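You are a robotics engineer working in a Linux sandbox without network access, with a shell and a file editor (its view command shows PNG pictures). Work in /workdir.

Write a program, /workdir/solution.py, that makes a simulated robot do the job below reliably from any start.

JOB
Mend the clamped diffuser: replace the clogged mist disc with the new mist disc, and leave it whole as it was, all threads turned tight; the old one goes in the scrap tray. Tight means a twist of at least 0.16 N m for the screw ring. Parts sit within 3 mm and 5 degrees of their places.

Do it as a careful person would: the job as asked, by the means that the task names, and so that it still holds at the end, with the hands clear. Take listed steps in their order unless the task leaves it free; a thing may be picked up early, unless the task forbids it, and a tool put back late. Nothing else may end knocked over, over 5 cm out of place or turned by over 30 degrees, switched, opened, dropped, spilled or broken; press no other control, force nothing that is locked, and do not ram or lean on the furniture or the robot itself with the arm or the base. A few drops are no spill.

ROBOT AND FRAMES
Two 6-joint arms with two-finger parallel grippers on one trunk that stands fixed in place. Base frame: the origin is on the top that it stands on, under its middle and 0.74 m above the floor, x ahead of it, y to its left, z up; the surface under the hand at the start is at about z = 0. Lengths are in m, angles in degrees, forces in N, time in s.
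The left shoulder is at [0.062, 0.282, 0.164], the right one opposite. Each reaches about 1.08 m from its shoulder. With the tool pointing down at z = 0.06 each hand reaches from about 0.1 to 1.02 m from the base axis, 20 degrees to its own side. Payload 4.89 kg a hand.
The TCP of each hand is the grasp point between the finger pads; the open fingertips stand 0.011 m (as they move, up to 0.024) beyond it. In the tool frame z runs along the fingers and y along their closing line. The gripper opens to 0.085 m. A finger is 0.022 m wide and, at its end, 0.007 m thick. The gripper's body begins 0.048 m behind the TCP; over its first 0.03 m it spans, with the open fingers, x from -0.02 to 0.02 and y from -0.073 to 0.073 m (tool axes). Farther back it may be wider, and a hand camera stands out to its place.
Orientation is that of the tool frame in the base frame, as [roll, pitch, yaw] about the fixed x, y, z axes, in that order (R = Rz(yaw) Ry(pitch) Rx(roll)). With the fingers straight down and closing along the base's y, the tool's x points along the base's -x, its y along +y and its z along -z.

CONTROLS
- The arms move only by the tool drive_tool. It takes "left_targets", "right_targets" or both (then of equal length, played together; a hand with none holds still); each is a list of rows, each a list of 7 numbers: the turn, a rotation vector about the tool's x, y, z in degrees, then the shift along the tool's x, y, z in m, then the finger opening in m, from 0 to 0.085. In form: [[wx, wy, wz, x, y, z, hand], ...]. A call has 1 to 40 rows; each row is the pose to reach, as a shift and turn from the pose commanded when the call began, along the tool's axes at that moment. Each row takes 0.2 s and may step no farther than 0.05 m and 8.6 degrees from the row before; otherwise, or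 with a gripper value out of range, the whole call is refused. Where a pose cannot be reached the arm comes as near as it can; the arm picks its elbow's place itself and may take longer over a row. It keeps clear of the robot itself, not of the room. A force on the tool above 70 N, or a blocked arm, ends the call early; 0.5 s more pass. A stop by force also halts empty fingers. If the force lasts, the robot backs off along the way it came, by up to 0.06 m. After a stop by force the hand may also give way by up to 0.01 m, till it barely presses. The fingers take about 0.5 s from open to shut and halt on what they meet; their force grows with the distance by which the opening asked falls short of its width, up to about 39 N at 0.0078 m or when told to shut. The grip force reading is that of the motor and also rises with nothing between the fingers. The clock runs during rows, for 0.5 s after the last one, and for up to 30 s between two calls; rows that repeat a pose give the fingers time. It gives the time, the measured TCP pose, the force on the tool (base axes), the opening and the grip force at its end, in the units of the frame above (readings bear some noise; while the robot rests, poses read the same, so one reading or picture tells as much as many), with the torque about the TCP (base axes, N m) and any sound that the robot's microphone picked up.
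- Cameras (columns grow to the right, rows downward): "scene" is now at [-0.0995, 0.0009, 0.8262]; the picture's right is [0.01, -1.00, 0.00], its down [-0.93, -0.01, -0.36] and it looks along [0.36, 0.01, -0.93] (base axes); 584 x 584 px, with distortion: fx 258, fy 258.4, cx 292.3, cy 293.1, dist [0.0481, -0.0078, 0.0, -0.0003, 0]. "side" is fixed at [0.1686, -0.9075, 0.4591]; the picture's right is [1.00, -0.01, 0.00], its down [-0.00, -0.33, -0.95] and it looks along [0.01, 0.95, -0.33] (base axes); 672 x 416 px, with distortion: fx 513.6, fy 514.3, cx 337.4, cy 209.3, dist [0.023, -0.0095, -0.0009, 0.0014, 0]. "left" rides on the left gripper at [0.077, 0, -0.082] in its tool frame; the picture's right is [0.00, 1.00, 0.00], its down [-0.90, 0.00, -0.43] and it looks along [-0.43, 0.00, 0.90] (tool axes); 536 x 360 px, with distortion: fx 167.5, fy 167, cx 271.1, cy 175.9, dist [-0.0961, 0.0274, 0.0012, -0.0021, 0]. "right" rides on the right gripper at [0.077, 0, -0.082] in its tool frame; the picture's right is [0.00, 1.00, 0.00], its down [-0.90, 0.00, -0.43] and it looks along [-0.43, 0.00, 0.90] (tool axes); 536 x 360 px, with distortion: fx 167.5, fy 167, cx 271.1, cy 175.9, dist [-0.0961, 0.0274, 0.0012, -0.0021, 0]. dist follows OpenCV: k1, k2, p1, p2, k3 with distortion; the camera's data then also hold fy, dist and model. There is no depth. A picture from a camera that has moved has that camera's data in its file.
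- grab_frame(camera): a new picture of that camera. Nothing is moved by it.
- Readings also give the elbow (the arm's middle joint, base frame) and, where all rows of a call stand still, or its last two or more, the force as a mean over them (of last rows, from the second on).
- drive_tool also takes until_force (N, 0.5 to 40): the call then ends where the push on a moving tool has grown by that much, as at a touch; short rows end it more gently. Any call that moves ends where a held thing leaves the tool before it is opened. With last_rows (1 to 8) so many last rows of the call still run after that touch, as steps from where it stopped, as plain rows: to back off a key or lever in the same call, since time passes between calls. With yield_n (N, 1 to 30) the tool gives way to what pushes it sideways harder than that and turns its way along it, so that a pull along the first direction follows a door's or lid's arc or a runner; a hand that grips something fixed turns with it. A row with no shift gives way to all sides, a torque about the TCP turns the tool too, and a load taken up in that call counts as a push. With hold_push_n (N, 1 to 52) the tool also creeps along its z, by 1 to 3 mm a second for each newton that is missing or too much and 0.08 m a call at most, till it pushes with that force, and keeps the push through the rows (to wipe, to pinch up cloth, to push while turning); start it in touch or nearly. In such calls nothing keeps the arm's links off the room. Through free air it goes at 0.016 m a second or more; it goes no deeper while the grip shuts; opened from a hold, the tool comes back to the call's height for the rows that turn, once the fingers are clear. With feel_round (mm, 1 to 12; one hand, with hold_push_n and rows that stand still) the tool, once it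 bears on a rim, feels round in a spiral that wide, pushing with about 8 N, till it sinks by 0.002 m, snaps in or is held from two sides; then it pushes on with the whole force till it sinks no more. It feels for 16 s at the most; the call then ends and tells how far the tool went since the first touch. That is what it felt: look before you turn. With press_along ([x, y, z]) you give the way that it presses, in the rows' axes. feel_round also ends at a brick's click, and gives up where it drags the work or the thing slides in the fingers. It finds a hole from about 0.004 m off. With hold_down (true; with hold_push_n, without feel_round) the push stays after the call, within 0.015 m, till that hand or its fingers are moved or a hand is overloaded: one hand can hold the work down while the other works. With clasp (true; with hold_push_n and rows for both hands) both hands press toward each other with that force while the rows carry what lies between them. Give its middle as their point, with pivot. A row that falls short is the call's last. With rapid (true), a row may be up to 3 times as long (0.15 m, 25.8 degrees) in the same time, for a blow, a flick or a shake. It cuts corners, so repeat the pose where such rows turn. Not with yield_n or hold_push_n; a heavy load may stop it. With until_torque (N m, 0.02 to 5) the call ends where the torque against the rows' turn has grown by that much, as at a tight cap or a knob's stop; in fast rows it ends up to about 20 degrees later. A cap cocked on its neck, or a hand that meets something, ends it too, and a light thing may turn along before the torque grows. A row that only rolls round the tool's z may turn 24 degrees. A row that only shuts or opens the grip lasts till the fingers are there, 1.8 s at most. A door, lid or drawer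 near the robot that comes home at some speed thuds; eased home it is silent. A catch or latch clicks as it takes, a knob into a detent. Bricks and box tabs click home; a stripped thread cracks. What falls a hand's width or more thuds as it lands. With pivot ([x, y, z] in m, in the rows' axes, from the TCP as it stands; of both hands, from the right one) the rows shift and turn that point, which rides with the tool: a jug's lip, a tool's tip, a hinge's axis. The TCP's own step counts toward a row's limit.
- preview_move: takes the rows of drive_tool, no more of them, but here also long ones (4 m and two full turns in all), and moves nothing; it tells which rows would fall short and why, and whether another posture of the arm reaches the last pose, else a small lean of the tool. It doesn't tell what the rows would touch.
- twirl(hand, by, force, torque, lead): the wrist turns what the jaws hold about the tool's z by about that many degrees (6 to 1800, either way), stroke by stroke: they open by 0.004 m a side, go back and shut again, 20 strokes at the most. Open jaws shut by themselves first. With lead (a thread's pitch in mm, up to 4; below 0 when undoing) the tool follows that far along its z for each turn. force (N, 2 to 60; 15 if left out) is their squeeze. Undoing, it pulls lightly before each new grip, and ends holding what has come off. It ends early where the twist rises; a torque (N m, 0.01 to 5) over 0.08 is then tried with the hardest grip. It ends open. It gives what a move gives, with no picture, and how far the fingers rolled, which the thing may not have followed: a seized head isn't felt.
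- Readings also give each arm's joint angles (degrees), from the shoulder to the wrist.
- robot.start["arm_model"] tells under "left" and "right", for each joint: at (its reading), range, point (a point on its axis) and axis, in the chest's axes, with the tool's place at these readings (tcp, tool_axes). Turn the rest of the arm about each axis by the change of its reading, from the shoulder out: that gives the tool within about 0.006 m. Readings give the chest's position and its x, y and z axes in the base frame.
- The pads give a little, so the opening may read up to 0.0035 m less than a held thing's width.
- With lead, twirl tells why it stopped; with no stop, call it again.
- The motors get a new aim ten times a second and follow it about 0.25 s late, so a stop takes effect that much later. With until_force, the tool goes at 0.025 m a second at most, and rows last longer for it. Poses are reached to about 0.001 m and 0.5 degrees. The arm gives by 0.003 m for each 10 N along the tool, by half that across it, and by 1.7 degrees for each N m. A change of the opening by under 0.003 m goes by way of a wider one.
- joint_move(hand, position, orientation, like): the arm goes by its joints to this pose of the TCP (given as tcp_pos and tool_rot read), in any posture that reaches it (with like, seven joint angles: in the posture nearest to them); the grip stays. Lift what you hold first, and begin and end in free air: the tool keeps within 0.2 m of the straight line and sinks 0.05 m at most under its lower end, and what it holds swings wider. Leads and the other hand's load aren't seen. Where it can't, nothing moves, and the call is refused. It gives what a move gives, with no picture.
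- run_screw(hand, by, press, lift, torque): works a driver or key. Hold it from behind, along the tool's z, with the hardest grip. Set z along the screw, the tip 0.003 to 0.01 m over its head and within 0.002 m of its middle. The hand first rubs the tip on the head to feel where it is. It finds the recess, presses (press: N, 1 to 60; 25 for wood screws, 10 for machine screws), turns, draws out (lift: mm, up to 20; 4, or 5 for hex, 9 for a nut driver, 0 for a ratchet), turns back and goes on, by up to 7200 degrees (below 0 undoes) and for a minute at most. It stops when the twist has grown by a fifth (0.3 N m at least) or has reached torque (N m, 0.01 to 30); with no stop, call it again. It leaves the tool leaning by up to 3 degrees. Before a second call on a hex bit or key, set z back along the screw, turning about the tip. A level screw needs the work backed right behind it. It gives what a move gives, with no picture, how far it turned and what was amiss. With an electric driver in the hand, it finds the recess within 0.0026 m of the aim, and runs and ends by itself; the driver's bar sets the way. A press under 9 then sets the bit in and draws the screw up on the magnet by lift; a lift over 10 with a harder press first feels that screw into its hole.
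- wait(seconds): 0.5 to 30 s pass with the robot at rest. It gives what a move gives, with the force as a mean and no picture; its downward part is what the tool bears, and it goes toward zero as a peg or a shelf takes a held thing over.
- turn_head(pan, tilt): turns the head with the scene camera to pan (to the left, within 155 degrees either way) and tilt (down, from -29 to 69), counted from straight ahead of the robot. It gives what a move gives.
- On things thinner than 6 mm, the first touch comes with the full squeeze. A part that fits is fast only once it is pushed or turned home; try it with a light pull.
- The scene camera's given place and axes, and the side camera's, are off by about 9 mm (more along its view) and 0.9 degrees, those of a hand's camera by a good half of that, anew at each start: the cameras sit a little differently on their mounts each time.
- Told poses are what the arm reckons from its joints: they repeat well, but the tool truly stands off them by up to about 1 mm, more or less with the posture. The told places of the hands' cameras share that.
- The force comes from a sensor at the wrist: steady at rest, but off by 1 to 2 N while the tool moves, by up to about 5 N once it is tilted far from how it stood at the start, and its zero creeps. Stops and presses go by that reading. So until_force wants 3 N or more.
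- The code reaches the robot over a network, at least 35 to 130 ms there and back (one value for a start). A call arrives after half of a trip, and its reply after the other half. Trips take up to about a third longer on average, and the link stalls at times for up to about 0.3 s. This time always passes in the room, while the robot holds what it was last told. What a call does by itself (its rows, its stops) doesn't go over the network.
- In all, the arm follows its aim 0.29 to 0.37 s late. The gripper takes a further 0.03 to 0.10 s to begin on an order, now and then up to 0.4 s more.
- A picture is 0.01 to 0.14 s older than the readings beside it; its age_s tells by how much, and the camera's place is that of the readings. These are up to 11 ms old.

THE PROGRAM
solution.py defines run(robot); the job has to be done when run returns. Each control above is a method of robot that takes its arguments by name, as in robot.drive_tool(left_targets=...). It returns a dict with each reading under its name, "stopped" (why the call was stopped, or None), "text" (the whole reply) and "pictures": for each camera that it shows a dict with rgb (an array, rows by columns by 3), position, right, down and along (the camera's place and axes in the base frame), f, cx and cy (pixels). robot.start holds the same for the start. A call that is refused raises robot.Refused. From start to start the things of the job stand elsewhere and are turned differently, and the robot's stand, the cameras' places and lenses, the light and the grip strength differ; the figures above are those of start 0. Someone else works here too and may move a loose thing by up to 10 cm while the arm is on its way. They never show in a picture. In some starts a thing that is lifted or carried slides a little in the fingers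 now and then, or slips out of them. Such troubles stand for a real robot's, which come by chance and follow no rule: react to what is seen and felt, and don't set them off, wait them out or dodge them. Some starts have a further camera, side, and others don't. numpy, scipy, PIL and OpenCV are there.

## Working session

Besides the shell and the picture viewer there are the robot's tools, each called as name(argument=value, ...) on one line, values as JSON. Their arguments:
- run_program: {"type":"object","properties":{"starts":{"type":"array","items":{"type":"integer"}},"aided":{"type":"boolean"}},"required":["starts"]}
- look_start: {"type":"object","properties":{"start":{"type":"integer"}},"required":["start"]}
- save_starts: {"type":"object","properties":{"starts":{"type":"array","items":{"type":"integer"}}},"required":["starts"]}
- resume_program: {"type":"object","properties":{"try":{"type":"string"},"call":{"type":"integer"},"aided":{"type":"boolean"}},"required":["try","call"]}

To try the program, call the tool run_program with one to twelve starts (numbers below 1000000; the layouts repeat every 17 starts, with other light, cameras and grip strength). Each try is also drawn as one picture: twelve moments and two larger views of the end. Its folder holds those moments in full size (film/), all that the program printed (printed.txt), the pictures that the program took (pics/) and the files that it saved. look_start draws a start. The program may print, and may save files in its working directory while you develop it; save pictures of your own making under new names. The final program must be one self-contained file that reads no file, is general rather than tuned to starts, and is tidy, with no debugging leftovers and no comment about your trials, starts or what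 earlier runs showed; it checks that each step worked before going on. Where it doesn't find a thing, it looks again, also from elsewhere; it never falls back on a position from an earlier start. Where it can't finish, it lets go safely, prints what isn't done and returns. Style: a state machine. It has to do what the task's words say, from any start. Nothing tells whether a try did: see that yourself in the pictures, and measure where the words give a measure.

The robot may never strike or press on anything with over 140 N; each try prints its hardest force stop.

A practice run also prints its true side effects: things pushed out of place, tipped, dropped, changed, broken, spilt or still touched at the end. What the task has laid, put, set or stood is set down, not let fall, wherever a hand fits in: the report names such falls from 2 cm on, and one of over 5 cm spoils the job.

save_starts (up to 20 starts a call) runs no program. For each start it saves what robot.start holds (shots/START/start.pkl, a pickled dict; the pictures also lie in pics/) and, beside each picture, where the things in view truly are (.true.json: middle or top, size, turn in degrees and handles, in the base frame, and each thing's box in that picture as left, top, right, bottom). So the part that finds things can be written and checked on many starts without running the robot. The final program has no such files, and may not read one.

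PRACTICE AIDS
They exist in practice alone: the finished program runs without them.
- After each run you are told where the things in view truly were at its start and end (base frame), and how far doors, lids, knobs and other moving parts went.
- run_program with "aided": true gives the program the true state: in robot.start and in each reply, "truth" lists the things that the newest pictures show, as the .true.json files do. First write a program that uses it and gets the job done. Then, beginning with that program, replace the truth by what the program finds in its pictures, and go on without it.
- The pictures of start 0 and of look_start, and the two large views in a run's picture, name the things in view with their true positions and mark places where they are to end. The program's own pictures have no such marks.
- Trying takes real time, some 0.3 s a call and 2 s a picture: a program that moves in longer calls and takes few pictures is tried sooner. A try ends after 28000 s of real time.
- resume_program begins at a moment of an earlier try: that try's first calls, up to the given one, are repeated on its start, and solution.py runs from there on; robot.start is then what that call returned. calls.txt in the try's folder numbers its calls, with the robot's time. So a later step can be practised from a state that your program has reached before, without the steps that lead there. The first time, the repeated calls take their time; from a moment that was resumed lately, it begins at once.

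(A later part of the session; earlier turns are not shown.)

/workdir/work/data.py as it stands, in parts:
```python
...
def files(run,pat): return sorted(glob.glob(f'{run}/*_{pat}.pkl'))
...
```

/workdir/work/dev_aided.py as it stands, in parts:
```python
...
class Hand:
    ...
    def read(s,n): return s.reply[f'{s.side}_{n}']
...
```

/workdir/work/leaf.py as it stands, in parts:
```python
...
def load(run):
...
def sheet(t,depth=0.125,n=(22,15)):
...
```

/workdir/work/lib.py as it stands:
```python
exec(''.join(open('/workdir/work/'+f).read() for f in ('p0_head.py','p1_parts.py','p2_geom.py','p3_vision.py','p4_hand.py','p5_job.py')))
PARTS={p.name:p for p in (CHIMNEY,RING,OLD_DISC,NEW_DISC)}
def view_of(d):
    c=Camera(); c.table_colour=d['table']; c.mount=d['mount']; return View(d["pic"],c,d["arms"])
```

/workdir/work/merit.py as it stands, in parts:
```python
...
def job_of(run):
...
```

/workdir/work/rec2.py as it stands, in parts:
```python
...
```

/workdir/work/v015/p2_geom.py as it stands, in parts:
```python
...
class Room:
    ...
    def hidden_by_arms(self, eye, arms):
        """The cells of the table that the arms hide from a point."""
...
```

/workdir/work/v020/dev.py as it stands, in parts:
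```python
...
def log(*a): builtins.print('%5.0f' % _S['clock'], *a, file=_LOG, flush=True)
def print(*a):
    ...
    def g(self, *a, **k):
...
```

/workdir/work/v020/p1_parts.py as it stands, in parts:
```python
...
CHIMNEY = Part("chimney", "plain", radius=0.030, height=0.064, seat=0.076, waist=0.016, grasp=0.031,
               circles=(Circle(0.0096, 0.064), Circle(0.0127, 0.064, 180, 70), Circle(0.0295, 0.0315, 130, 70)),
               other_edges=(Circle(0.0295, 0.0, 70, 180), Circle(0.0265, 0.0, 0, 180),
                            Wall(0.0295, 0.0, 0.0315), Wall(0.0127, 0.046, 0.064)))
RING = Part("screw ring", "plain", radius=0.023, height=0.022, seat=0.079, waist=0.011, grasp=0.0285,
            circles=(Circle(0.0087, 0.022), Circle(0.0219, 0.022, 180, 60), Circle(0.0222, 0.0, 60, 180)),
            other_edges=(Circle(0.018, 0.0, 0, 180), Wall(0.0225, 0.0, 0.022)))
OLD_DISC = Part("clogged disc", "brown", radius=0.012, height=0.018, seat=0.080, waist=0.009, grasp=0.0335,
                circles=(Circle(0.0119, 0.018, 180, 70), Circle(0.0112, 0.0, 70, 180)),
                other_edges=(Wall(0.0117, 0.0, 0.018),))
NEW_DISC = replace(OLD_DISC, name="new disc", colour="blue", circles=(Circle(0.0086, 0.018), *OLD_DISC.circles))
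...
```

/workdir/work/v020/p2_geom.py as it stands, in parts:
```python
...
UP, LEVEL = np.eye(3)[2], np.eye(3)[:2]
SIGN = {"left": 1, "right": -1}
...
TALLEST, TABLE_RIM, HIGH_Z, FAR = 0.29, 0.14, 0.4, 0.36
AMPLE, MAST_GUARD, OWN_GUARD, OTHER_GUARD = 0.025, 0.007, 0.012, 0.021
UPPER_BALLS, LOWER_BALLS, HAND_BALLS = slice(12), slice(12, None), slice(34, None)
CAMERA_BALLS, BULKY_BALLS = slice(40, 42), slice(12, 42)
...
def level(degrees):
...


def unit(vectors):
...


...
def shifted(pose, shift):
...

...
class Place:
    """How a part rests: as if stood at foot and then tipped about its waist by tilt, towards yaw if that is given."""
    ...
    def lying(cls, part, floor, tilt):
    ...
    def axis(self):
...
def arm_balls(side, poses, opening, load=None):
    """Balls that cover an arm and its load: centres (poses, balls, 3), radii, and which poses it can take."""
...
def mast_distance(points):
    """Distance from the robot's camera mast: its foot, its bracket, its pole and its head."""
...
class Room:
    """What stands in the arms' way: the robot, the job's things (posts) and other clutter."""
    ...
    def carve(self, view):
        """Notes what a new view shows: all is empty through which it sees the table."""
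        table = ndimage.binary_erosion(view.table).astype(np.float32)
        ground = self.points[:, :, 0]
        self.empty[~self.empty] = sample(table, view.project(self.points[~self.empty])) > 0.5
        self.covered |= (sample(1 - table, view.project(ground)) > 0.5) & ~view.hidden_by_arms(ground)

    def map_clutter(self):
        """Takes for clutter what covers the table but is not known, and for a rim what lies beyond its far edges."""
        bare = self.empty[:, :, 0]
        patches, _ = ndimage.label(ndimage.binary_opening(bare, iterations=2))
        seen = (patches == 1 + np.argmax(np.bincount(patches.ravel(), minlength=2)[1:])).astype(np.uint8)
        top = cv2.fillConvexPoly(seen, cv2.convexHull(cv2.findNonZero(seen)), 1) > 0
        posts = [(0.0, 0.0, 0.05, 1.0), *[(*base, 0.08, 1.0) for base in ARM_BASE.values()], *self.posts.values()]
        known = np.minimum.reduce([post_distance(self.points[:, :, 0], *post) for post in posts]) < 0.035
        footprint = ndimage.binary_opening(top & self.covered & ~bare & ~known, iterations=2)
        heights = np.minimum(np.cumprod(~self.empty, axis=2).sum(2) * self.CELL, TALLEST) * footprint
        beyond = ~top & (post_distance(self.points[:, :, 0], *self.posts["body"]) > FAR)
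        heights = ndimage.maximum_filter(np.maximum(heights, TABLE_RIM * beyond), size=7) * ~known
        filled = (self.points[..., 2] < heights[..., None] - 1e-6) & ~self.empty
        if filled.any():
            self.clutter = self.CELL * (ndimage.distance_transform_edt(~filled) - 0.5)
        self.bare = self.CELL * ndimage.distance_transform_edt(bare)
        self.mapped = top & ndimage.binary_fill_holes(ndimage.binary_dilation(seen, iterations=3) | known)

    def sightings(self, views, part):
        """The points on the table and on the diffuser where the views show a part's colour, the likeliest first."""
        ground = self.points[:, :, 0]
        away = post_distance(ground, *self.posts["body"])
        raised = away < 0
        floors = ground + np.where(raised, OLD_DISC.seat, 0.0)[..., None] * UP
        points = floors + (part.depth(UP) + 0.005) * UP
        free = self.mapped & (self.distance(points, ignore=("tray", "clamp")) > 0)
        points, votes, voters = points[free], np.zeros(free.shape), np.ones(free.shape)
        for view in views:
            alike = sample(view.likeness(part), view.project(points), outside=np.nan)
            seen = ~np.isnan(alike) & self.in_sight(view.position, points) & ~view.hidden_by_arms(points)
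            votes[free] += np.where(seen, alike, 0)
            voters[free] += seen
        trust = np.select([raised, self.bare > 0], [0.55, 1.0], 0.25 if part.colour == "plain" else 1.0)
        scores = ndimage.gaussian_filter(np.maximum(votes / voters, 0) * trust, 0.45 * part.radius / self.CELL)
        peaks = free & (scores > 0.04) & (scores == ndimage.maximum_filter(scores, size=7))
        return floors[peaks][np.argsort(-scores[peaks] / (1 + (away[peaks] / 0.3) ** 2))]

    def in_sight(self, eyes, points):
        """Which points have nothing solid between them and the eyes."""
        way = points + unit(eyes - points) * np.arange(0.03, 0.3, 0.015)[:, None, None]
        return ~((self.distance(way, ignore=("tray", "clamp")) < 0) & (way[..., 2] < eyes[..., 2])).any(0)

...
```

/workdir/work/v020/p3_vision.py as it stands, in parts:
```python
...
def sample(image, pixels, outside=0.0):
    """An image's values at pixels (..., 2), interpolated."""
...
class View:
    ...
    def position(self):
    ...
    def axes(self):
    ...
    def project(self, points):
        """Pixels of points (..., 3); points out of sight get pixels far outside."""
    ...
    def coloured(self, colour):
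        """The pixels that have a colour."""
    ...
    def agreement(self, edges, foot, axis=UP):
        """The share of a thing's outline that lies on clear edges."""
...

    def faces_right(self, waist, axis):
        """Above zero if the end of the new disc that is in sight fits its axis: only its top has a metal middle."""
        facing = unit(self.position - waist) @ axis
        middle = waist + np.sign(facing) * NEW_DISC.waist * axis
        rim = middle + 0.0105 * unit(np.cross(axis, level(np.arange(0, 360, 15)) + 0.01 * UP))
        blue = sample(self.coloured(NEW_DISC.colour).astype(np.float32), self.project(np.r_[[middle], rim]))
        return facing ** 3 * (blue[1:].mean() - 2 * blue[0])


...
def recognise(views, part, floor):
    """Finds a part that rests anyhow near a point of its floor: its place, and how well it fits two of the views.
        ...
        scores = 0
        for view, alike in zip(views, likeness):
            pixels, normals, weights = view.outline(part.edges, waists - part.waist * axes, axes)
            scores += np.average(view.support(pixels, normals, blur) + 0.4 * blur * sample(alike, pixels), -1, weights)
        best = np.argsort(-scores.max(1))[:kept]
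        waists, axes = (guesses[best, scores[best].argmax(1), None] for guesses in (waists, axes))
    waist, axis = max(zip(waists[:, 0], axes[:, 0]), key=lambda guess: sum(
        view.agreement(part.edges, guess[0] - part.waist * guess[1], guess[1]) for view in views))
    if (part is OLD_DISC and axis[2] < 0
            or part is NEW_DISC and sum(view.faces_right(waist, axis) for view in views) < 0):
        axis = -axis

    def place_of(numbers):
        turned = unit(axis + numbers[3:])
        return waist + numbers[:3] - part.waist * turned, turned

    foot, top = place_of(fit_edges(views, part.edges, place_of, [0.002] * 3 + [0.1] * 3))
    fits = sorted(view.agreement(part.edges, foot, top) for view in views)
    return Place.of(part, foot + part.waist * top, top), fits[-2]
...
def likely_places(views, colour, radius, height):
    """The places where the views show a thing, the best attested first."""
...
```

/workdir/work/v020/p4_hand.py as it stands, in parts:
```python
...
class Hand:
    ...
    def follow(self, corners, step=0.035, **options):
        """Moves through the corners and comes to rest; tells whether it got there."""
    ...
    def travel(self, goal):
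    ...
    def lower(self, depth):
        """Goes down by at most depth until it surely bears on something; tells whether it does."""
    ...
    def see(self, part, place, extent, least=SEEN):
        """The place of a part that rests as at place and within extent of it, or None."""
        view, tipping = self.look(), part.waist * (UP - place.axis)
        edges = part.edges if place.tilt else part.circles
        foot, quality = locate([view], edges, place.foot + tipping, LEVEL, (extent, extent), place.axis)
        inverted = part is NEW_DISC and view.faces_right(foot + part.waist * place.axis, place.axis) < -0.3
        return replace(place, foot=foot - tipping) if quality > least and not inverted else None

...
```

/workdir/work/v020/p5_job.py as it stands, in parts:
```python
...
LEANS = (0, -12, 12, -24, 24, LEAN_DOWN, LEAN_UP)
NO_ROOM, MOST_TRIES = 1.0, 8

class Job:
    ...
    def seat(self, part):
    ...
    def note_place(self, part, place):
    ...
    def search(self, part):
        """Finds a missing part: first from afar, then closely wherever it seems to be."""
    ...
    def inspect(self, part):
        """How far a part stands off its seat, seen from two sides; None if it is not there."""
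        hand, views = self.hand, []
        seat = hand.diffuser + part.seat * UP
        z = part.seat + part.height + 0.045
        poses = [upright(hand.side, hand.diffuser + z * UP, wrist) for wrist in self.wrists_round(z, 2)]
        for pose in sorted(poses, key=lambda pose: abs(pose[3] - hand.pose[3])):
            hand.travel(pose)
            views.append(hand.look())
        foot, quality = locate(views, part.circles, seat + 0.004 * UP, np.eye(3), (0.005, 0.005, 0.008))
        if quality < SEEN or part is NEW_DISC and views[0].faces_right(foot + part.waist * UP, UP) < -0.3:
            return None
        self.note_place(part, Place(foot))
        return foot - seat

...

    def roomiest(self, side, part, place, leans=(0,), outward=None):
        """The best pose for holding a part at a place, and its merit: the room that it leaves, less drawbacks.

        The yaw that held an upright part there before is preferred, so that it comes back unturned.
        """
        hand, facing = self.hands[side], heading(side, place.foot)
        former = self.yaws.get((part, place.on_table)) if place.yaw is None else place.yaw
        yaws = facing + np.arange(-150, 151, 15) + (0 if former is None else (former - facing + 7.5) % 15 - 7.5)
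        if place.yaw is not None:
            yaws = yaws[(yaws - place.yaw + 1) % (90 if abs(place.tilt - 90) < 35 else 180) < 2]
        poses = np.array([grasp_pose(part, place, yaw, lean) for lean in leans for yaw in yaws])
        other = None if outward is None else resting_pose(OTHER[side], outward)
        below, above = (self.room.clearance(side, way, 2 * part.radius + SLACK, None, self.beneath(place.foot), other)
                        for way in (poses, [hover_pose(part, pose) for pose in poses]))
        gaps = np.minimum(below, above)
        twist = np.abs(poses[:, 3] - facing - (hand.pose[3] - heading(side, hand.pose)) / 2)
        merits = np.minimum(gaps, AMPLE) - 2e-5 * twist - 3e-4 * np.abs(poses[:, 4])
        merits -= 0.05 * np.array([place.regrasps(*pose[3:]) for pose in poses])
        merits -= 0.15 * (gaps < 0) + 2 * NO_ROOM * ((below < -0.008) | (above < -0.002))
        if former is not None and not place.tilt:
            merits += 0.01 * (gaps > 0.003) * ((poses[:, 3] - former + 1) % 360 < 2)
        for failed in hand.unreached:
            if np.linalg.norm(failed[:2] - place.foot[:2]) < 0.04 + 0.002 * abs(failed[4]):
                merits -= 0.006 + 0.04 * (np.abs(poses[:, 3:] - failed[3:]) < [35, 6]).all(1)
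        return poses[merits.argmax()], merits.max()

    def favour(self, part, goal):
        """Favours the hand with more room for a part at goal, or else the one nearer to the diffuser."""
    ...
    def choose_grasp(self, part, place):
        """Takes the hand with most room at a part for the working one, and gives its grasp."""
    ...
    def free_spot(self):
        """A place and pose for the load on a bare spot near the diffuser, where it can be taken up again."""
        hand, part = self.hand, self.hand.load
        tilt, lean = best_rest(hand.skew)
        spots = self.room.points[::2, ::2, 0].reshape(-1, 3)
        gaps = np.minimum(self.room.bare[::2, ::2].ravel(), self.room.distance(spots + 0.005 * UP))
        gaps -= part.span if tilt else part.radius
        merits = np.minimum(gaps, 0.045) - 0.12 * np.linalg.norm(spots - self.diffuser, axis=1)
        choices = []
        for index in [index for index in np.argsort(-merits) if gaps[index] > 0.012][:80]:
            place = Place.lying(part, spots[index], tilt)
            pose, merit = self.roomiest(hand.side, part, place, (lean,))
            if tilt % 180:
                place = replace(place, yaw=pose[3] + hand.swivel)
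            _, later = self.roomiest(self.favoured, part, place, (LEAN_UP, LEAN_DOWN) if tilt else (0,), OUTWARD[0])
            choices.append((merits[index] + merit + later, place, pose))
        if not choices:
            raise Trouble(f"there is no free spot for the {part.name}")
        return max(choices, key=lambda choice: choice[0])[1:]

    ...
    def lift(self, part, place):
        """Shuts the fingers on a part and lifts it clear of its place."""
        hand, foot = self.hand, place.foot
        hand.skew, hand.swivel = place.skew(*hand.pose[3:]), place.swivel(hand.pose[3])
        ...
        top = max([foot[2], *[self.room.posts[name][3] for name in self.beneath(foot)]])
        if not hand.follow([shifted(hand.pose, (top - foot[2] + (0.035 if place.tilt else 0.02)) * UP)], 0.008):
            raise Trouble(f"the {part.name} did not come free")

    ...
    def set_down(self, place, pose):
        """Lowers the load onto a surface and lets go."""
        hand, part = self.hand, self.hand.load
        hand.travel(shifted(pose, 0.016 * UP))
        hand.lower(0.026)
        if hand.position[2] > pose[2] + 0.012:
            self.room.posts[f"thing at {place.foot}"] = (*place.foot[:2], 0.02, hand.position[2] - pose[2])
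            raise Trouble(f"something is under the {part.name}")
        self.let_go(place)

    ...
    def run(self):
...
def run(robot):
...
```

```bash
cd /workdir/work; cat > gap.py <<'E'
from lib import *
import pickle,glob
np.set_printoptions(suppress=True,precision=3,linewidth=200)
import os
if not os.path.exists('poses.pk'):
    out=[]
    for f in glob.glob('../runs/01[4-9]*/*.pkl')+glob.glob('../runs/020*/*.pkl'):
        d=pickle.load(open(f,'rb'))
        if 'pose' in d and len(d['pose'])==5: out.append((f,d['side'],d['pose']))
    pickle.dump(out,open('poses.pk','wb'))
out=pickle.load(open('poses.pk','rb')); print(len(out))
rows=[]
for f,s,p in out:
    c,r,_=arm_balls(s,p,0.05); c=c[0]; g=mast_distance(c)-r
    hi=c[:,2]>0.3
    G=cdist(c[25:],c[:12])-r[25:,None]-r[:12]
    i=np.argmin(np.where(hi,g,9)); rows.append((g[i],i,c[i],f,p,G.min()))
rows.sort(key=lambda r:r[0])
for r in rows[:15]: print(round(r[0],3),*r[1:5])
rows.sort(key=lambda r:r[5])
for r in rows[:15]: print(round(r[5],3),*r[3:5])
E
python3 gap.py
```

```text
4424
0.006 40 [ 0.002 -0.024  0.307] ../runs/018_start28/215_examine.pkl [ 0.08   0.011  0.209 23.9   -0.1  ]
0.006 40 [-0.105  0.006  0.33 ] ../runs/018_start27/055_examine.pkl [-0.05   0.07   0.232 48.901  0.2  ]
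0.006 40 [ 0.003 -0.025  0.307] ../runs/018_start28/267_examine.pkl [ 0.08   0.01   0.209 23.9    0.   ]
0.006 30 [-0.004  0.017  0.441] ../runs/017_start2/022_far-newdisc.pkl [ 0.016  0.137  0.2   80.601 -0.3  ]
0.006 40 [ 0.003 -0.025  0.307] ../runs/018_start28/155_examine.pkl [ 0.08   0.011  0.209 24.5    0.   ]
0.007 30 [-0.004  0.019  0.443] ../runs/017_start2/024_far-newdisc.pkl [  0.015   0.137   0.201 195.7     0.1  ]
0.007 40 [ 0.003 -0.025  0.307] ../runs/018_start28/338_examine.pkl [ 0.08   0.01   0.208 24.2    0.2  ]
0.007 40 [ 0.003 -0.026  0.306] ../runs/018_start28/455_examine.pkl [ 0.08   0.01   0.209 24.4   -0.1  ]
0.007 40 [ 0.003 -0.025  0.307] ../runs/018_start28/407_examine.pkl [ 0.081  0.01   0.209 24.2    0.1  ]
0.007 30 [-0.004  0.019  0.442] ../runs/017_start2/023_far-newdisc.pkl [  0.016   0.138   0.2   -34.4    -0.1  ]
0.007 30 [-0.005  0.022  0.442] ../runs/017_start7/023_far-newdisc.pkl [  0.016   0.14    0.2   -34.1    -0.3  ]
0.007 40 [ 0.003 -0.026  0.307] ../runs/018_start28/174_examine.pkl [ 0.081  0.009  0.209 24.3    0.   ]
0.008 30 [-0.003  0.021  0.443] ../runs/017_start7/022_far-newdisc.pkl [ 0.016  0.139  0.2   80.6    0.1  ]
0.009 30 [-0.003  0.022  0.442] ../runs/017_start7/024_far-newdisc.pkl [  0.017   0.14    0.2   195.9    -0.1  ]
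0.01 40 [ 0.002 -0.033  0.307] ../runs/018_start28/475_examine.pkl [ 0.08   0.001  0.209 23.599 -0.1  ]
0.017 ../runs/019_start12/031_see.pkl [  0.09   -0.035   0.045 -53.448  49.4  ]
0.024 ../runs/020_start10/042_see.pkl [  0.125   0.21    0.052  17.108 -39.7  ]
0.028 ../runs/020_start7/055_see.pkl [-0.04   0.181  0.028 75.     0.3  ]
0.028 ../runs/019_start6/042_see.pkl [  0.219   0.247   0.035  62.379 -12.1  ]
0.031 ../runs/020_start37/056_see.pkl [  0.073   0.284   0.027 -56.73   50.   ]
0.032 ../runs/014_start6/022_see.pkl [  0.16    0.181   0.033 -36.5    -0.2  ]
0.032 ../runs/018_start0/030_see.pkl [ 0.16   0.18   0.031 31.     0.   ]
0.032 ../runs/020_start8/077_examine.pkl [  -0.085    0.091    0.073 -124.04   -23.8  ]
0.033 ../runs/014_start8/031_see.pkl [  0.021   0.16    0.029 -68.1    -0.1  ]
0.034 ../runs/020_start37/106_examine.pkl [  0.233   0.1     0.073 -50.8   -23.9  ]
0.034 ../runs/015_start34/048_see.pkl [ 0.201  0.199  0.031  3.799 -0.3  ]
0.034 ../runs/019_start1/042_see.pkl [ 0.16   0.18   0.034 20.599  0.2  ]
0.034 ../runs/020_start39/030_see.pkl [  0.126   0.254   0.058 -71.02   23.7  ]
0.035 ../runs/015_start33/027_see.pkl [ 0.241  0.232  0.033 63.499 -0.1  ]
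0.035 ../runs/020_start8/075_see.pkl [ -0.099   0.091   0.064 -94.359 -24.4  ]
```

```bash
cd /workdir/work; python3 - <<'E'
import re
def sub(f,a,b):
    s=open(f).read(); assert s.count(a)==1,(f,a,s.count(a)); open(f,'w').write(s.replace(a,b))
sub('p2_geom.py','''        """Notes what a new view shows: all is empty through which it sees the table."""
        table = ndimage.binary_erosion(view.table).astype(np.float32)
        ground = self.points[:, :, 0]
        self.empty[~self.empty] = sample(table, view.project(self.points[~self.empty])) > 0.5
        self.covered |= (sample(1 - table, view.project(ground)) > 0.5) & ~view.hidden_by_arms(ground)
''','''        """Notes what a new view shows: all is empty through which it sees the table with a margin."""
        inside = cv2.distanceTransform(view.table.astype(np.uint8), cv2.DIST_L2, 3)
        points, ground = self.points[~self.empty], self.points[:, :, 0]
        depths = np.maximum((points - view.position) @ view.axes[2], 0.02)
        margins = 1.5 + np.minimum(points[:, 2], 0.007) * view.focal[0] / depths
        self.empty[~self.empty] = sample(inside, view.project(points)) > margins
        self.covered |= (sample(inside, view.project(ground), outside=9) < 1.2) & ~view.hidden_by_arms(ground)
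''')
sub('p2_geom.py','''        heights = np.minimum(np.cumprod(~self.empty, axis=2).sum(2) * self.CELL, TALLEST) * footprint
''','')
sub('p2_geom.py','''        heights = ndimage.maximum_filter(np.maximum(heights, TABLE_RIM * beyond), size=7) * ~known
        filled = (self.points[..., 2] < heights[..., None] - 1e-6) & ~self.empty
''','''        heights = ndimage.maximum_filter(np.maximum(TALLEST * footprint, TABLE_RIM * beyond), size=7)
        filled = (self.points[..., 2] < heights[..., None] - 1e-6) & ~self.empty
        for layer in range(1, self.SHAPE[2]):
            filled[:, :, layer] &= ndimage.binary_dilation(filled[:, :, layer - 1])
''')
sub('p2_geom.py','0.025, 0.007, 0.012, 0.021','0.025, 0.008, 0.023, 0.021')
sub('p2_geom.py','slice(12), slice(12, None), slice(34, None)','slice(12), slice(12, None), slice(25, None)')
sub('p5_job.py','''        """Lowers the load onto a surface and lets go."""
        hand, part = self.hand, self.hand.load
        hand.travel(shifted(pose, 0.016 * UP))
        hand.lower(0.026)
        if hand.position[2] > pose[2] + 0.012:
            self.room.posts[f"thing at {place.foot}"] = (*place.foot[:2], 0.02, hand.position[2] - pose[2])
''','''        """Lowers the load onto a surface and lets go; where it first touches early, another spot is tried."""
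        hand, part = self.hand, self.hand.load
        hand.travel(shifted(pose, 0.025 * UP))
        hand.lower(0.035)
        early, hindrance = hand.position[2] - pose[2], f"thing under the {part.name}"
        if early > 0.012 and hindrance not in self.room.posts:
            self.room.posts[hindrance] = (*place.foot[:2], 0.02, early)
''')
sub('p5_job.py','''        if not hand.follow([shifted(hand.pose, (top - foot[2] + (0.035 if place.tilt else 0.02)) * UP)], 0.008):
''','''        back = hand.frame[:, 2] / hand.frame[2, 2]
        if not hand.follow([shifted(hand.pose, (top - foot[2] + (0.035 if place.tilt else 0.02)) * back)], 0.008):
''')
sub('p5_job.py','leans=(0,), outward=None):','leans=(0,), outward=None, wrists=WRISTS):')
sub('p5_job.py','facing + np.arange(-150, 151, 15) +','facing + wrists +')
sub('p5_job.py','NO_ROOM, MOST_TRIES = 1.0, 8','WRISTS = np.arange(-150, 151, 15)\nNO_ROOM, MOST_TRIES = 1.0, 8')
sub('p5_job.py','''        for index in [index for index in np.argsort(-merits) if gaps[index] > 0.012][:80]:
            place = Place.lying(part, spots[index], tilt)
            pose, merit = self.roomiest(hand.side, part, place, (lean,))
''','''        for rank, index in enumerate([index for index in np.argsort(-merits) if gaps[index] > 0.012][:120]):
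            place, wrists = Place.lying(part, spots[index], tilt), WRISTS[rank % 7::7] if tilt % 180 else WRISTS
            pose, merit = self.roomiest(hand.side, part, place, (lean,), wrists=wrists)
''')
E
cat > world.py <<'E'
from leaf import *
import copy
NAMES={'chimney':'diffuser chimney','screw ring':'screw ring','clogged disc':'clogged mist disc','new disc':'mist disc'}
def world(run):
    """job with the room rebuilt by the present code from the run's first survey"""
    vs,T=load(run); j,d=job_of(run)
    room=Room(); room.posts=dict(j.room.posts); room.arms=j.room.arms
    for h in j.hands.values(): h.room=room
    j.room=room
    for v in vs: room.carve(v)
    j.note_place(CHIMNEY,j.seat(CHIMNEY))
    for f in [f for f in likely_places(vs,'blue',0.012,0.0126) if np.linalg.norm(f-j.diffuser)<FAR][:1]: j.note_place(NEW_DISC,Place(f))
    room.map_clutter()
    return j,vs,T
def all_runs():
    return sorted({r.split('_')[1]:r for r in sorted(glob.glob('../runs/01[4-9]_start*')+glob.glob('../runs/02*_start*')) if os.path.exists(r+'/008_survey.pkl') and os.path.exists(r+'/room.pk')}.values())
def one(run):
    j,vs,T=world(run); room=j.room; out=[run[8:].ljust(12)]
    if 'leaflet' in T:
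        S=sheet(T['leaflet'],0.148)[2:]
        out.append('leaf %3.0f'%(1000*ndimage.map_coordinates(room.clutter,np.moveaxis((S-room.CORNER)/0.01,-1,0),order=1,cval=1.0).max()))
    j.favour(CHIMNEY,j.seat(CHIMNEY)); out.append(j.favoured)
    for p,pl in((CHIMNEY,j.seat(CHIMNEY)),(OLD_DISC,j.seat(OLD_DISC)),(OLD_DISC,j.tray)):
        out.append([int(1000*j.roomiest(s,p,pl,outward=95)[1]) for s in SIGN])
    if NEW_DISC in j.places:
        pl=j.places[NEW_DISC]; pose=j.choose_grasp(NEW_DISC,pl); out+=[pose.round(2),j.chosen,int(1000*j.roomiest(j.chosen[0],NEW_DISC,pl,LEANS,j.chosen[1])[1])]
    return ' '.join(map(str,out))
if __name__=='__main__':
    from multiprocessing import Pool
    with Pool(2) as P:
        for o in P.imap(one,all_runs()): print(o,flush=True)
E
time python3 world.py
```

```text
015_start29  leaf  -2 left [24, 16] [24, 18] [24, -3150] [  0.17   0.18   0.03 -35.49   0.  ] ('left', 95) 17
015_start31  leaf  -1 left [23, 24] [23, 24] [24, -3150] [ 0.16  0.23  0.03 69.77  0.  ] ('right', 95) 24
015_start32  leaf  -3 left [23, 24] [23, 24] [24, -3150] [ 0.01  0.23  0.03 82.49  0.  ] ('right', 95) 24
015_start33  leaf  -5 left [23, 24] [23, 24] [24, -3150] [ 0.24  0.24  0.03 63.28  0.  ] ('right', 95) 24
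015_start34  leaf  -1 left [23, 24] [23, 23] [24, -3150] [ 0.05  0.18  0.03 77.72  0.  ] ('right', 95) 18
015_start35  leaf  -3 left [23, 24] [23, 23] [24, -3150] [ 0.21  0.23  0.03 65.28  0.  ] ('right', 95) 24
015_start36  leaf   2 left [24, 24] [24, 24] [24, 24] [0.03 0.19 0.03 5.14 0.  ] ('right', 95) 9
015_start38  right [24, 24] [24, 24] [7, -2175] [  0.26  -0.38   0.03 -66.4    0.  ] ('left', 145) 24
015_start40  leaf   1 left [23, 24] [23, 23] [24, -3150] [ 0.22  0.25  0.03 65.22  0.  ] ('right', 95) 0
019_start1   leaf   0 left [23, 24] [23, 24] [24, -3150] [ 0.21  0.23  0.03 65.58  0.  ] ('right', 95) 24
019_start27  leaf  -2 left [24, 17] [24, 18] [24, -3150] [ 0.08  0.24  0.03 46.65  0.  ] ('right', 95) 24
019_start28  leaf   2 left [24, 24] [24, 24] [24, 24] [   0.21    0.1     0.03 -178.1     0.  ] ('left', 95) 9
019_start3   leaf   3 left [24, 17] [24, 18] [22, -3150] [  0.07   0.29   0.03 108.3  -24.  ] ('right', 95) -46
019_start4   right [24, 24] [24, 24] [5, -2177] [  0.26  -0.38   0.03 -81.57   0.  ] ('left', 145) 22
019_start6   leaf   3 left [23, 24] [23, 24] [24, -3150] [  0.23   0.25   0.03 -12.5   12.  ] ('left', 95) -28
019_start9   right [24, 24] [24, 24] [-3150, 24] [  0.22  -0.15   0.03 183.5    0.  ] ('right', 95) 11
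020_start0   leaf  -1 left [23, 24] [23, 24] [24, -3150] [ 0.05  0.19  0.03 78.38  0.  ] ('right', 95) 16
020_start10  leaf   3 left [24, 17] [24, 18] [24, -3150] [ 0.08  0.24  0.03 46.81  0.  ] ('right', 95) 24
020_start11  leaf  -4 left [24, 24] [24, 24] [24, 24] [   0.21    0.1     0.03 -178.21    0.  ] ('left', 95) 8
020_start12  leaf   1 left [24, 16] [24, 18] [24, -3150] [  0.17   0.17   0.03 -21.67   0.  ] ('left', 95) 22
020_start13  leaf   0 left [23, 24] [23, 24] [24, -3150] [ 0.06  0.27  0.03 48.49  0.  ] ('right', 95) 3
020_start2   leaf   2 left [24, 24] [24, 24] [24, 24] [0.03 0.19 0.03 4.94 0.  ] ('right', 95) 5
020_start30  leaf   0 left [23, 24] [23, 24] [24, -3150] [ 0.06  0.27  0.03 48.51  0.  ] ('right', 95) 4
020_start37  leaf   2 left [24, 17] [24, 18] [16, -3150] [  0.06   0.29   0.03  63.3  -40.  ] ('left', 95) -54
020_start39  leaf   6 left [24, 24] [24, 24] [24, 22] [  0.14   0.29   0.03 111.86 -40.  ] ('left', 95) -40
020_start5   leaf   1 left [24, 24] [24, 24] [24, 22] [  0.14   0.3    0.03 109.76 -40.  ] ('left', 95) -42
020_start7   leaf  -3 left [24, 24] [24, 24] [24, 24] [ 0.18  0.29  0.03 99.6   0.  ] ('right', 120) 24
020_start8   leaf   0 left [23, 24] [23, 23] [24, -3150] [ 0.11  0.19  0.03 57.71  0.  ] ('right', 95) 24
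real	0m35.335s
user	1m3.893s
sys	0m4.135s
```

```bash
cd /workdir/work; cat > flip.py <<'E'
from lib import *
import pickle,glob,re
from multiprocessing import Pool
def one(run):
    out=[]; log=open(run+'/log.txt').read().split('\n'); part=None
    for i,l in enumerate(log):
        m=re.search(r'choose_grasp +\(([a-z ]+), P\[.*?\] t(\d+)',l)
        if m: part,tilt=m[1],int(m[2])
        m=re.search(r'locate (\d+) see \[([^\]]*)\].* q([\d.]+)',l)
        if m and part=='screw ring' and tilt in(0,180) and float(m[3])>0.33:
            f='%s/%03d_see.pkl'%(run,int(m[1])); d=pickle.load(open(f,'rb')); v=view_of(d)
            t=[x for x in d['truth'] if x['name']=='screw ring' and 'centre' in x]
            if not t: continue
            foot=np.array(m[2].split(),float); ax=UP*(1 if tilt==0 else -1); w=foot+RING.waist*ax
            if np.linalg.norm(w-t[0]['centre'])>0.01: continue
            q=[v.agreement(RING.edges,w-RING.waist*a,a) for a in(ax,-ax)]
            right=abs(t[0]['tilt']-tilt)<20
            out.append((right,q[0]-q[1],float(m[3]),*q,tilt,t[0]['tilt'],w[2],f[8:]))
    return out
if __name__=='__main__':
    with Pool(2) as P: R=sum(P.map(one,glob.glob('../runs/01[459]_*')+glob.glob('../runs/020_*')),[])
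    pr=lambda r:print(r[0],'%.2f q%.2f  %.2f %.2f exp%d true%d z%.3f %s'%r[1:])
    good=sorted(r for r in R if r[0]); print(len(good))
    for r in good[:12]: pr(r)
    for r in sorted(r for r in R if not r[0]): pr(r)
E
python3 flip.py
```

```text
176
True 0.02 q0.65  0.65 0.63 exp180 true180 z0.011 020_start5/032_see.pkl
True 0.10 q0.67  0.61 0.52 exp180 true180 z0.011 020_start5/024_see.pkl
True 0.13 q0.74  0.74 0.61 exp180 true180 z0.011 020_start5/031_see.pkl
True 0.14 q0.73  0.74 0.60 exp180 true180 z0.011 020_start5/033_see.pkl
True 0.15 q0.72  0.72 0.57 exp180 true180 z0.011 020_start5/030_see.pkl
True 0.18 q0.72  0.75 0.58 exp180 true180 z0.011 020_start5/023_see.pkl
True 0.28 q0.54  0.54 0.26 exp0 true0 z0.011 019_start7/020_see.pkl
True 0.29 q0.59  0.59 0.31 exp0 true0 z0.011 019_start7/019_see.pkl
True 0.30 q0.93  0.87 0.57 exp0 true0 z0.011 020_start10/019_see.pkl
True 0.31 q0.69  0.68 0.37 exp0 true0 z0.011 020_start7/029_see.pkl
True 0.32 q0.73  0.71 0.40 exp0 true0 z0.011 020_start7/031_see.pkl
True 0.32 q0.77  0.76 0.44 exp0 true0 z0.096 019_start4/058_see.pkl
False -0.16 q0.48  0.47 0.64 exp0 true180 z0.108 020_start37/070_see.pkl
False -0.14 q0.51  0.49 0.63 exp0 true180 z0.011 020_start37/051_see.pkl
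False -0.12 q0.57  0.56 0.68 exp0 true180 z0.011 020_start12/048_see.pkl
False -0.10 q0.54  0.51 0.61 exp0 true180 z0.011 020_start12/066_see.pkl
False -0.10 q0.49  0.47 0.56 exp0 true180 z0.011 020_start37/064_see.pkl
False -0.09 q0.57  0.62 0.71 exp0 true180 z0.011 020_start12/047_see.pkl
False -0.09 q0.52  0.49 0.58 exp0 true180 z0.108 020_start12/085_see.pkl
False -0.08 q0.63  0.60 0.68 exp0 true180 z0.011 020_start37/063_see.pkl
False -0.07 q0.53  0.52 0.59 exp0 true180 z0.109 020_start12/097_see.pkl
False -0.07 q0.54  0.51 0.58 exp0 true180 z0.011 020_start37/046_see.pkl
False -0.06 q0.59  0.57 0.63 exp0 true180 z0.109 020_start12/073_see.pkl
False -0.05 q0.60  0.56 0.61 exp0 true180 z0.011 020_start12/067_see.pkl
False -0.05 q0.61  0.58 0.62 exp0 true180 z0.109 020_start12/103_see.pkl
False -0.05 q0.59  0.55 0.60 exp0 true180 z0.108 020_start12/079_see.pkl
False -0.04 q0.57  0.54 0.58 exp0 true180 z0.109 020_start12/091_see.pkl
False -0.04 q0.56  0.55 0.59 exp0 true180 z0.108 020_start12/109_see.pkl
False -0.03 q0.59  0.57 0.60 exp0 true180 z0.011 020_start12/049_see.pkl
False 0.04 q0.57  0.58 0.54 exp0 true180 z0.011 020_start5/019_see.pkl
False 0.04 q0.67  0.67 0.63 exp0 true180 z0.011 020_start12/042_see.pkl
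```

```bash
cd /workdir/work; python3 - <<'E'
def sub(f,a,b):
    s=open(f).read(); assert s.count(a)==1,(f,a,s.count(a)); open(f,'w').write(s.replace(a,b))
sub('p3_vision.py','''    def faces_right(self, waist, axis):
        """Above zero if the end of the new disc that is in sight fits its axis: only its top has a metal middle."""
        facing = unit(self.position - waist) @ axis
        middle = waist + np.sign(facing) * NEW_DISC.waist * axis
        rim = middle + 0.0105 * unit(np.cross(axis, level(np.arange(0, 360, 15)) + 0.01 * UP))
        blue = sample(self.coloured(NEW_DISC.colour).astype(np.float32), self.project(np.r_[[middle], rim]))
        return facing ** 3 * (blue[1:].mean() - 2 * blue[0])
''','''    def shows_top(self, part, waist, axis):
        """Above zero if the end that axis points to is the top: the ring's has a small hole, the new disc's metal."""
        if part is RING:
            top, bottom = (self.agreement(part.edges, waist - part.waist * way, way) for way in (axis, -axis))
            return 5 * (top - bottom - 0.15)
        middle = waist + part.waist * axis
        rim = middle + 0.0105 * unit(np.cross(axis, level(np.arange(0, 360, 15)) + 0.01 * UP))
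        blue = sample(self.coloured(part.colour).astype(np.float32), self.project(np.r_[[middle], rim]))
        return blue[1:].mean() - 2 * blue[0]

    def faces_right(self, part, waist, axis):
        """Below zero if a part whose ends have the same outline is the other way round than axis says."""
        facing = unit(self.position - waist) @ axis
        return facing ** 3 * self.shows_top(part, waist, np.sign(facing) * axis) if part in (RING, NEW_DISC) else 0
''')
sub('p3_vision.py','''    if (part is OLD_DISC and axis[2] < 0
            or part is NEW_DISC and sum(view.faces_right(waist, axis) for view in views) < 0):
''','''    if part is OLD_DISC and axis[2] < 0 or sum(view.faces_right(part, waist, axis) for view in views) < 0:
''')
sub('p4_hand.py','inverted = part is NEW_DISC and view.faces_right(foot +','inverted = view.faces_right(part, foot +')
sub('p5_job.py','part is NEW_DISC and views[0].faces_right(foot + part.waist * UP, UP) < -0.3','sum(view.faces_right(part, foot + part.waist * UP, UP) for view in views) < -0.6')
E
cat > rec3.py <<'E'
from lib import *
import pickle,glob,re,sys,os
from multiprocessing import Pool
NAMES={'chimney':'diffuser chimney','screw ring':'screw ring','clogged disc':'clogged mist disc','new disc':'mist disc'}
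P=lambda f:pickle.load(open(f,'rb'))
def cases(pats,name):
    out=[]
    for run in sorted(sum([glob.glob('../runs/'+p) for p in pats],[])):
        log=open(run+'/log.txt').read().split('\n'); n=0
        for i,l in enumerate(log):
            m=re.search(r'locate (\d+) see',l)
            if m: n=int(m[1])
            m=re.search(r'recognise (\d)',l)
            if m:
                e=re.search(r'examine +\(([a-z ]+), \[([^\]]*)\]',log[i+1])
                fs=['%s/%03d_examine.pkl'%(run,n+1+k) for k in range(int(m[1]))]
                if e and e[1]==name and all(map(os.path.exists,fs)): out.append((fs,name,np.array(e[2].split(),float)))
    return out
def one(c):
    fs,name,floor=c; ds=[P(f) for f in fs]; part=PARTS[name]
    t=[x for d in ds for x in d['truth'] if x['name']==NAMES[name] and 'centre' in x]
    if not t or np.linalg.norm((t[-1]['centre']-floor)[:2])>0.035: return None
    t=t[-1]; views=[view_of(d) for d in ds]
    pl,q=recognise(views,part,floor); a=pl.axis; w=pl.foot+part.waist*UP
    return '%s true %s tilt %3d yaw %4d | %3.0f y%s err %.1f q%.2f'%(fs[0][8:-12],np.round(t['centre'],3),t['tilt'],t['yaw'],pl.tilt,pl.yaw and round(pl.yaw),1000*np.linalg.norm(w+(part.height/2-part.waist)*a-t['centre']),q)+' '+str([round(float(v.faces_right(part,w,a)),2) for v in views])
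if __name__=='__main__':
    with Pool(2) as p:
        for o in p.imap(one,cases(sys.argv[1].split(','),sys.argv[2])):
            if o: print(o,flush=True)
E
time python3 rec3.py '019_*,020_*' 'screw ring'
```

```text
019_start5/025 true [0.102 0.306 0.023] tilt  90 yaw   -1 |  90 y89 err 0.8 q0.66 [0.0, 0.45, 0.45, 0.04]
020_start12/043 true [0.149 0.315 0.011] tilt 180 yaw  -97 | 180 yNone err 0.8 q0.78 [1.7, 0.7, 0.27, 0.25]
020_start37/047 true [0.161 0.298 0.011] tilt 180 yaw   38 | 180 yNone err 1.9 q0.70 [0.56, 0.75, 0.99, 2.2]
020_start37/080 true [0.07  0.101 0.109] tilt 180 yaw   37 | 173 y-107 err 20.3 q0.31 [-0.09, -0.13, 0.47, 0.38]
020_start37/085 true [0.07  0.101 0.109] tilt 180 yaw   37 | 180 yNone err 20.0 q0.44 [0.25, 0.81, 0.52, 1.13]
020_start5/020 true [0.107 0.315 0.011] tilt 180 yaw  -35 | 180 yNone err 1.0 q0.78 [0.7, 0.84, 0.84]
020_start7/020 true [0.05  0.047 0.011] tilt   0 yaw   -6 |   0 yNone err 0.7 q0.80 [1.24, 0.28, 0.15, 0.28]
020_start7/060 true [0.101 0.149 0.101] tilt 129 yaw  -13 | 125 y-1 err 1.2 q0.55 [0.7, 0.9, 0.02, 0.03]
real	0m17.637s
user	0m32.220s
sys	0m1.642s
```

```bash
cd /workdir/work; time python3 rec3.py '018_*' 'screw ring' | head -40; python3 rec2.py '017_*' 'screw ring' 2
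```

```text
/017_start0 screw ring   n3 tilt   0:   0/0.5/0.94    0/0.5/0.94
/017_start1 screw ring   n3 tilt 180: 180/2.4/0.76  180/2.3/0.76
/017_start6 screw ring   n3 tilt   0:   0/1.8/0.95    0/1.7/0.95
real	0m0.593s
user	0m0.663s
sys	0m0.100s
```

```bash
cd /workdir/work; cat > sight4.py <<'E'
from world import *
import os
P=lambda f:pickle.load(open(f,'rb'))
def cases(run):
    log=open(run+'/log.txt').read().split('\n'); files={int(os.path.basename(f)[:3]):f for f in glob.glob(run+'/*.pkl')}
    truths=[(int(m[1]),m[2],np.array(eval(m[3]))) for m in map(lambda l:re.search(r'truth (\d+) ([a-z ]+) \((\[.*?\])',l),log) if m]
    out=[]; last=0
    for i,l in enumerate(log):
        m=re.search(r'sightings (\d+)',l)
        if not m: continue
        n=int(m[1]); 
        if n==last: continue
        tag=files[n][-12:]; ns=[k for k in range(max(last+1,n-7),n+1) if all(files[q][-12:]==tag or files[q][-10:]==tag[-10:] for q in range(k,n+1))]; last=n
        if 'look' not in files[n] and 'survey' not in files[n]: continue
        name=next((e[1] for e in map(lambda l:re.search(r'(?:examine|search) +\(([a-z ]+)',l),log[i:]) if e),None)
        if name is None:
            name=next((e[1] for e in map(lambda l:re.search(r'the ([a-z ]+) is lost',l),log[i:]) if e),None)
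        if name is None: continue
        pos={}
        for nm,tn in NAMES.items():
            t=[c for k,x,c in truths if x==tn and k<=n]
            if t: pos[nm]=t[-1]
        seen=[x for k in ns for x in P(files[k])['truth'] if x['name']==NAMES[name] and 'centre' in x]
        out.append(dict(run=run,n=n,files=[files[k] for k in ns],name=name,pos=pos,truth=np.array(seen[-1]['centre']) if seen else None))
    return out
def prep(run):
    cs=cases(run)
    if not cs: return None
    j,vs,T=world(run); r=j.room
    return dict(cases=cs,clutter=r.clutter.astype(np.float32),bare=r.bare,mapped=r.mapped,posts={k:v for k,v in r.posts.items() if k in('plate','clamp','body','tray')})
if __name__=='__main__':
    from multiprocessing import Pool
    runs=[r for r in sorted(glob.glob('../runs/019_*')+glob.glob('../runs/02*')) if os.path.exists(r+'/room.pk')]
    with Pool(2) as p: D=[d for d in p.map(prep,runs,1) if d]
    pickle.dump(D,open('/tmp/sight.pk','wb')); print(sum(len(d['cases']) for d in D))
E
cat > sight5.py <<'E'
from sight4 import *
from multiprocessing import Pool
def setup(d,c):
    room=Room(); room.clutter=d['clutter']; room.bare=d['bare']; room.mapped=d['mapped']; room.posts=dict(d['posts'])
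    for nm,p in c['pos'].items():
        if nm!=c['name']: room.posts[nm]=(*p[:2],PARTS[nm].radius,p[2]+PARTS[nm].height/2)
    return room,[view_of(P(f)) for f in c['files']]
def one(d):
    out=[]
    for c in d['cases']:
        if c['truth'] is None or c['truth'][2]<0: continue
        room,views=setup(d,c)
        f=room.sightings(views,PARTS[c['name']]); e=np.linalg.norm((f-c['truth'])[:,:2],axis=1) if len(f) else np.array([])
        hit=np.nonzero(e<0.03)[0]
        out.append((c['run'][8:],c['n'],c['name'],len(views),c['truth'].round(2).tolist(),int(hit[0]) if len(hit) else 99,len(f),int(e[hit[0]]*1000) if len(hit) else -1))
    return out
if __name__=='__main__':
    D=pickle.load(open('/tmp/sight.pk','rb'))
    with Pool(2) as p: R=sum(p.map(one,D,1),[])
    for r in R:
        if r[5]>0: print(*r)
    k=np.array([r[5] for r in R]); print(len(R),'first',(k==0).sum(),'top3',(k<3).sum(),'none',(k==99).sum(),'mean n',np.mean([min(r[6],3) for r in R]))
E
time python3 sight4.py; time python3 sight5.py
```

```text
92
020_start12 18 screw ring 3 [0.15, 0.32, 0.01] 4 13 5
020_start30 61 new disc 3 [0.02, 0.05, 0.01] 99 1 -1
020_start37 17 chimney 3 [0.25, 0.35, 0.03] 1 10 16
020_start37 35 screw ring 3 [0.16, 0.3, 0.01] 3 14 2
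020_start37 73 screw ring 3 [0.07, 0.1, 0.11] 1 16 23
020_start37 91 screw ring 3 [0.07, 0.1, 0.11] 3 14 27
020_start37 114 screw ring 8 [0.07, 0.1, 0.11] 99 15 -1
020_start37 137 screw ring 8 [0.07, 0.1, 0.11] 99 12 -1
020_start8 18 screw ring 3 [0.06, 0.3, 0.02] 7 13 4
020_start8 36 screw ring 3 [0.06, 0.3, 0.02] 4 14 4
020_start8 59 screw ring 8 [0.06, 0.3, 0.02] 1 18 9
020_start8 87 screw ring 8 [0.06, 0.3, 0.02] 4 16 8
89 first 77 top3 80 none 3 mean n 2.348314606741573
real	0m24.615s
user	0m44.983s
sys	0m2.835s

real	0m29.812s
user	0m57.254s
sys	0m0.954s
```

```bash
cd /workdir/work; cat > sight6.py <<'E'
from sight5 import *
import textwrap
src=open('p2_geom.py').read(); a=src.index('    def sightings'); b=src.index('    def in_sight')
s=textwrap.dedent(src[a:b]); s=s[:s.rindex('    return ')]+'    o=np.argsort(-scores[peaks] / (1 + (away[peaks] / 0.3) ** 2)); return floors[peaks][o],scores[peaks][o],scores\n'; exec(s)
D=pickle.load(open('/tmp/sight.pk','rb')); rows=[]
for key in sys.argv[1:]:
    run,n=key.split(':')
    d,c=next((d,c) for d in D for c in d['cases'] if c['run'].endswith(run) and c['n']==int(n))
    room,views=setup(d,c); f,s,sc=sightings(room,views,PARTS[c['name']]); t=c['truth']; print(key,t,np.c_[f,s][:7].round(2).tolist())
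    X=np.stack(np.meshgrid(np.linspace(.4,-.15,275),np.linspace(.5,-.2,350),[0.016],indexing='ij'),-1)[:,:,0]
    px=lambda p:(int((.5-p[1])*500),int((.4-p[0])*500)); ims=[]
    for v in views[:3]: ims.append(sample(v.rgb,v.project(X))[:,:,::-1].copy())
    while len(ims)<3: ims.append(ims[0]*0)
    ij=np.clip(np.round((X[...,:2]-room.CORNER[:2])/0.01).astype(int),0,[119,159]); at=lambda A:A[ij[...,0],ij[...,1]]
    ims.append(np.stack([at(sc)*600.,at(sc)*600.+60*(at(room.bare)>0),at(sc)*600.],-1))
    for im in ims:
        cv2.circle(im,px(t),16,(0,255,255),1)
        for k,p in enumerate(f[:4]): cv2.putText(im,str(k),px(p),0,0.5,(0,0,255),2)
    rows.append(np.hstack(ims))
cv2.imwrite('v.png',np.clip(np.vstack(rows),0,255).astype(np.uint8))
E
python3 sight6.py 020_start12:18 020_start37:35 020_start8:18 020_start8:36
```

```text
020_start12:18 [0.149 0.315 0.011] [[0.05, 0.08, 0.08, 0.34], [0.05, 0.12, 0.08, 0.34], [0.09, 0.12, 0.08, 0.34], [0.09, 0.08, 0.08, 0.34], [0.15, 0.32, 0.0, 0.46], [0.26, 0.07, 0.0, 0.12], [-0.14, 0.04, 0.0, 0.11]]
020_start37:35 [0.161 0.298 0.011] [[0.24, 0.11, 0.0, 0.72], [0.25, 0.24, 0.0, 0.72], [0.21, -0.04, 0.0, 0.53], [0.16, 0.3, 0.0, 0.55], [0.09, 0.12, 0.08, 0.35], [0.05, 0.12, 0.08, 0.34], [0.06, 0.08, 0.08, 0.34]]
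020_start8:18 [0.058 0.304 0.023] [[0.16, 0.05, 0.08, 0.38], [0.12, 0.02, 0.08, 0.33], [0.13, -0.02, 0.0, 0.31], [-0.1, 0.17, 0.0, 0.34], [-0.1, -0.18, 0.0, 0.41], [-0.09, 0.33, 0.0, 0.34], [0.32, -0.05, 0.0, 0.11]]
020_start8:36 [0.058 0.304 0.023] [[0.1, 0.03, 0.08, 0.35], [0.1, 0.07, 0.08, 0.35], [0.14, 0.07, 0.08, 0.34], [-0.1, 0.08, 0.0, 0.34], [0.06, 0.3, 0.0, 0.26], [0.32, -0.05, 0.0, 0.18], [0.31, 0.05, 0.0, 0.16]]
```

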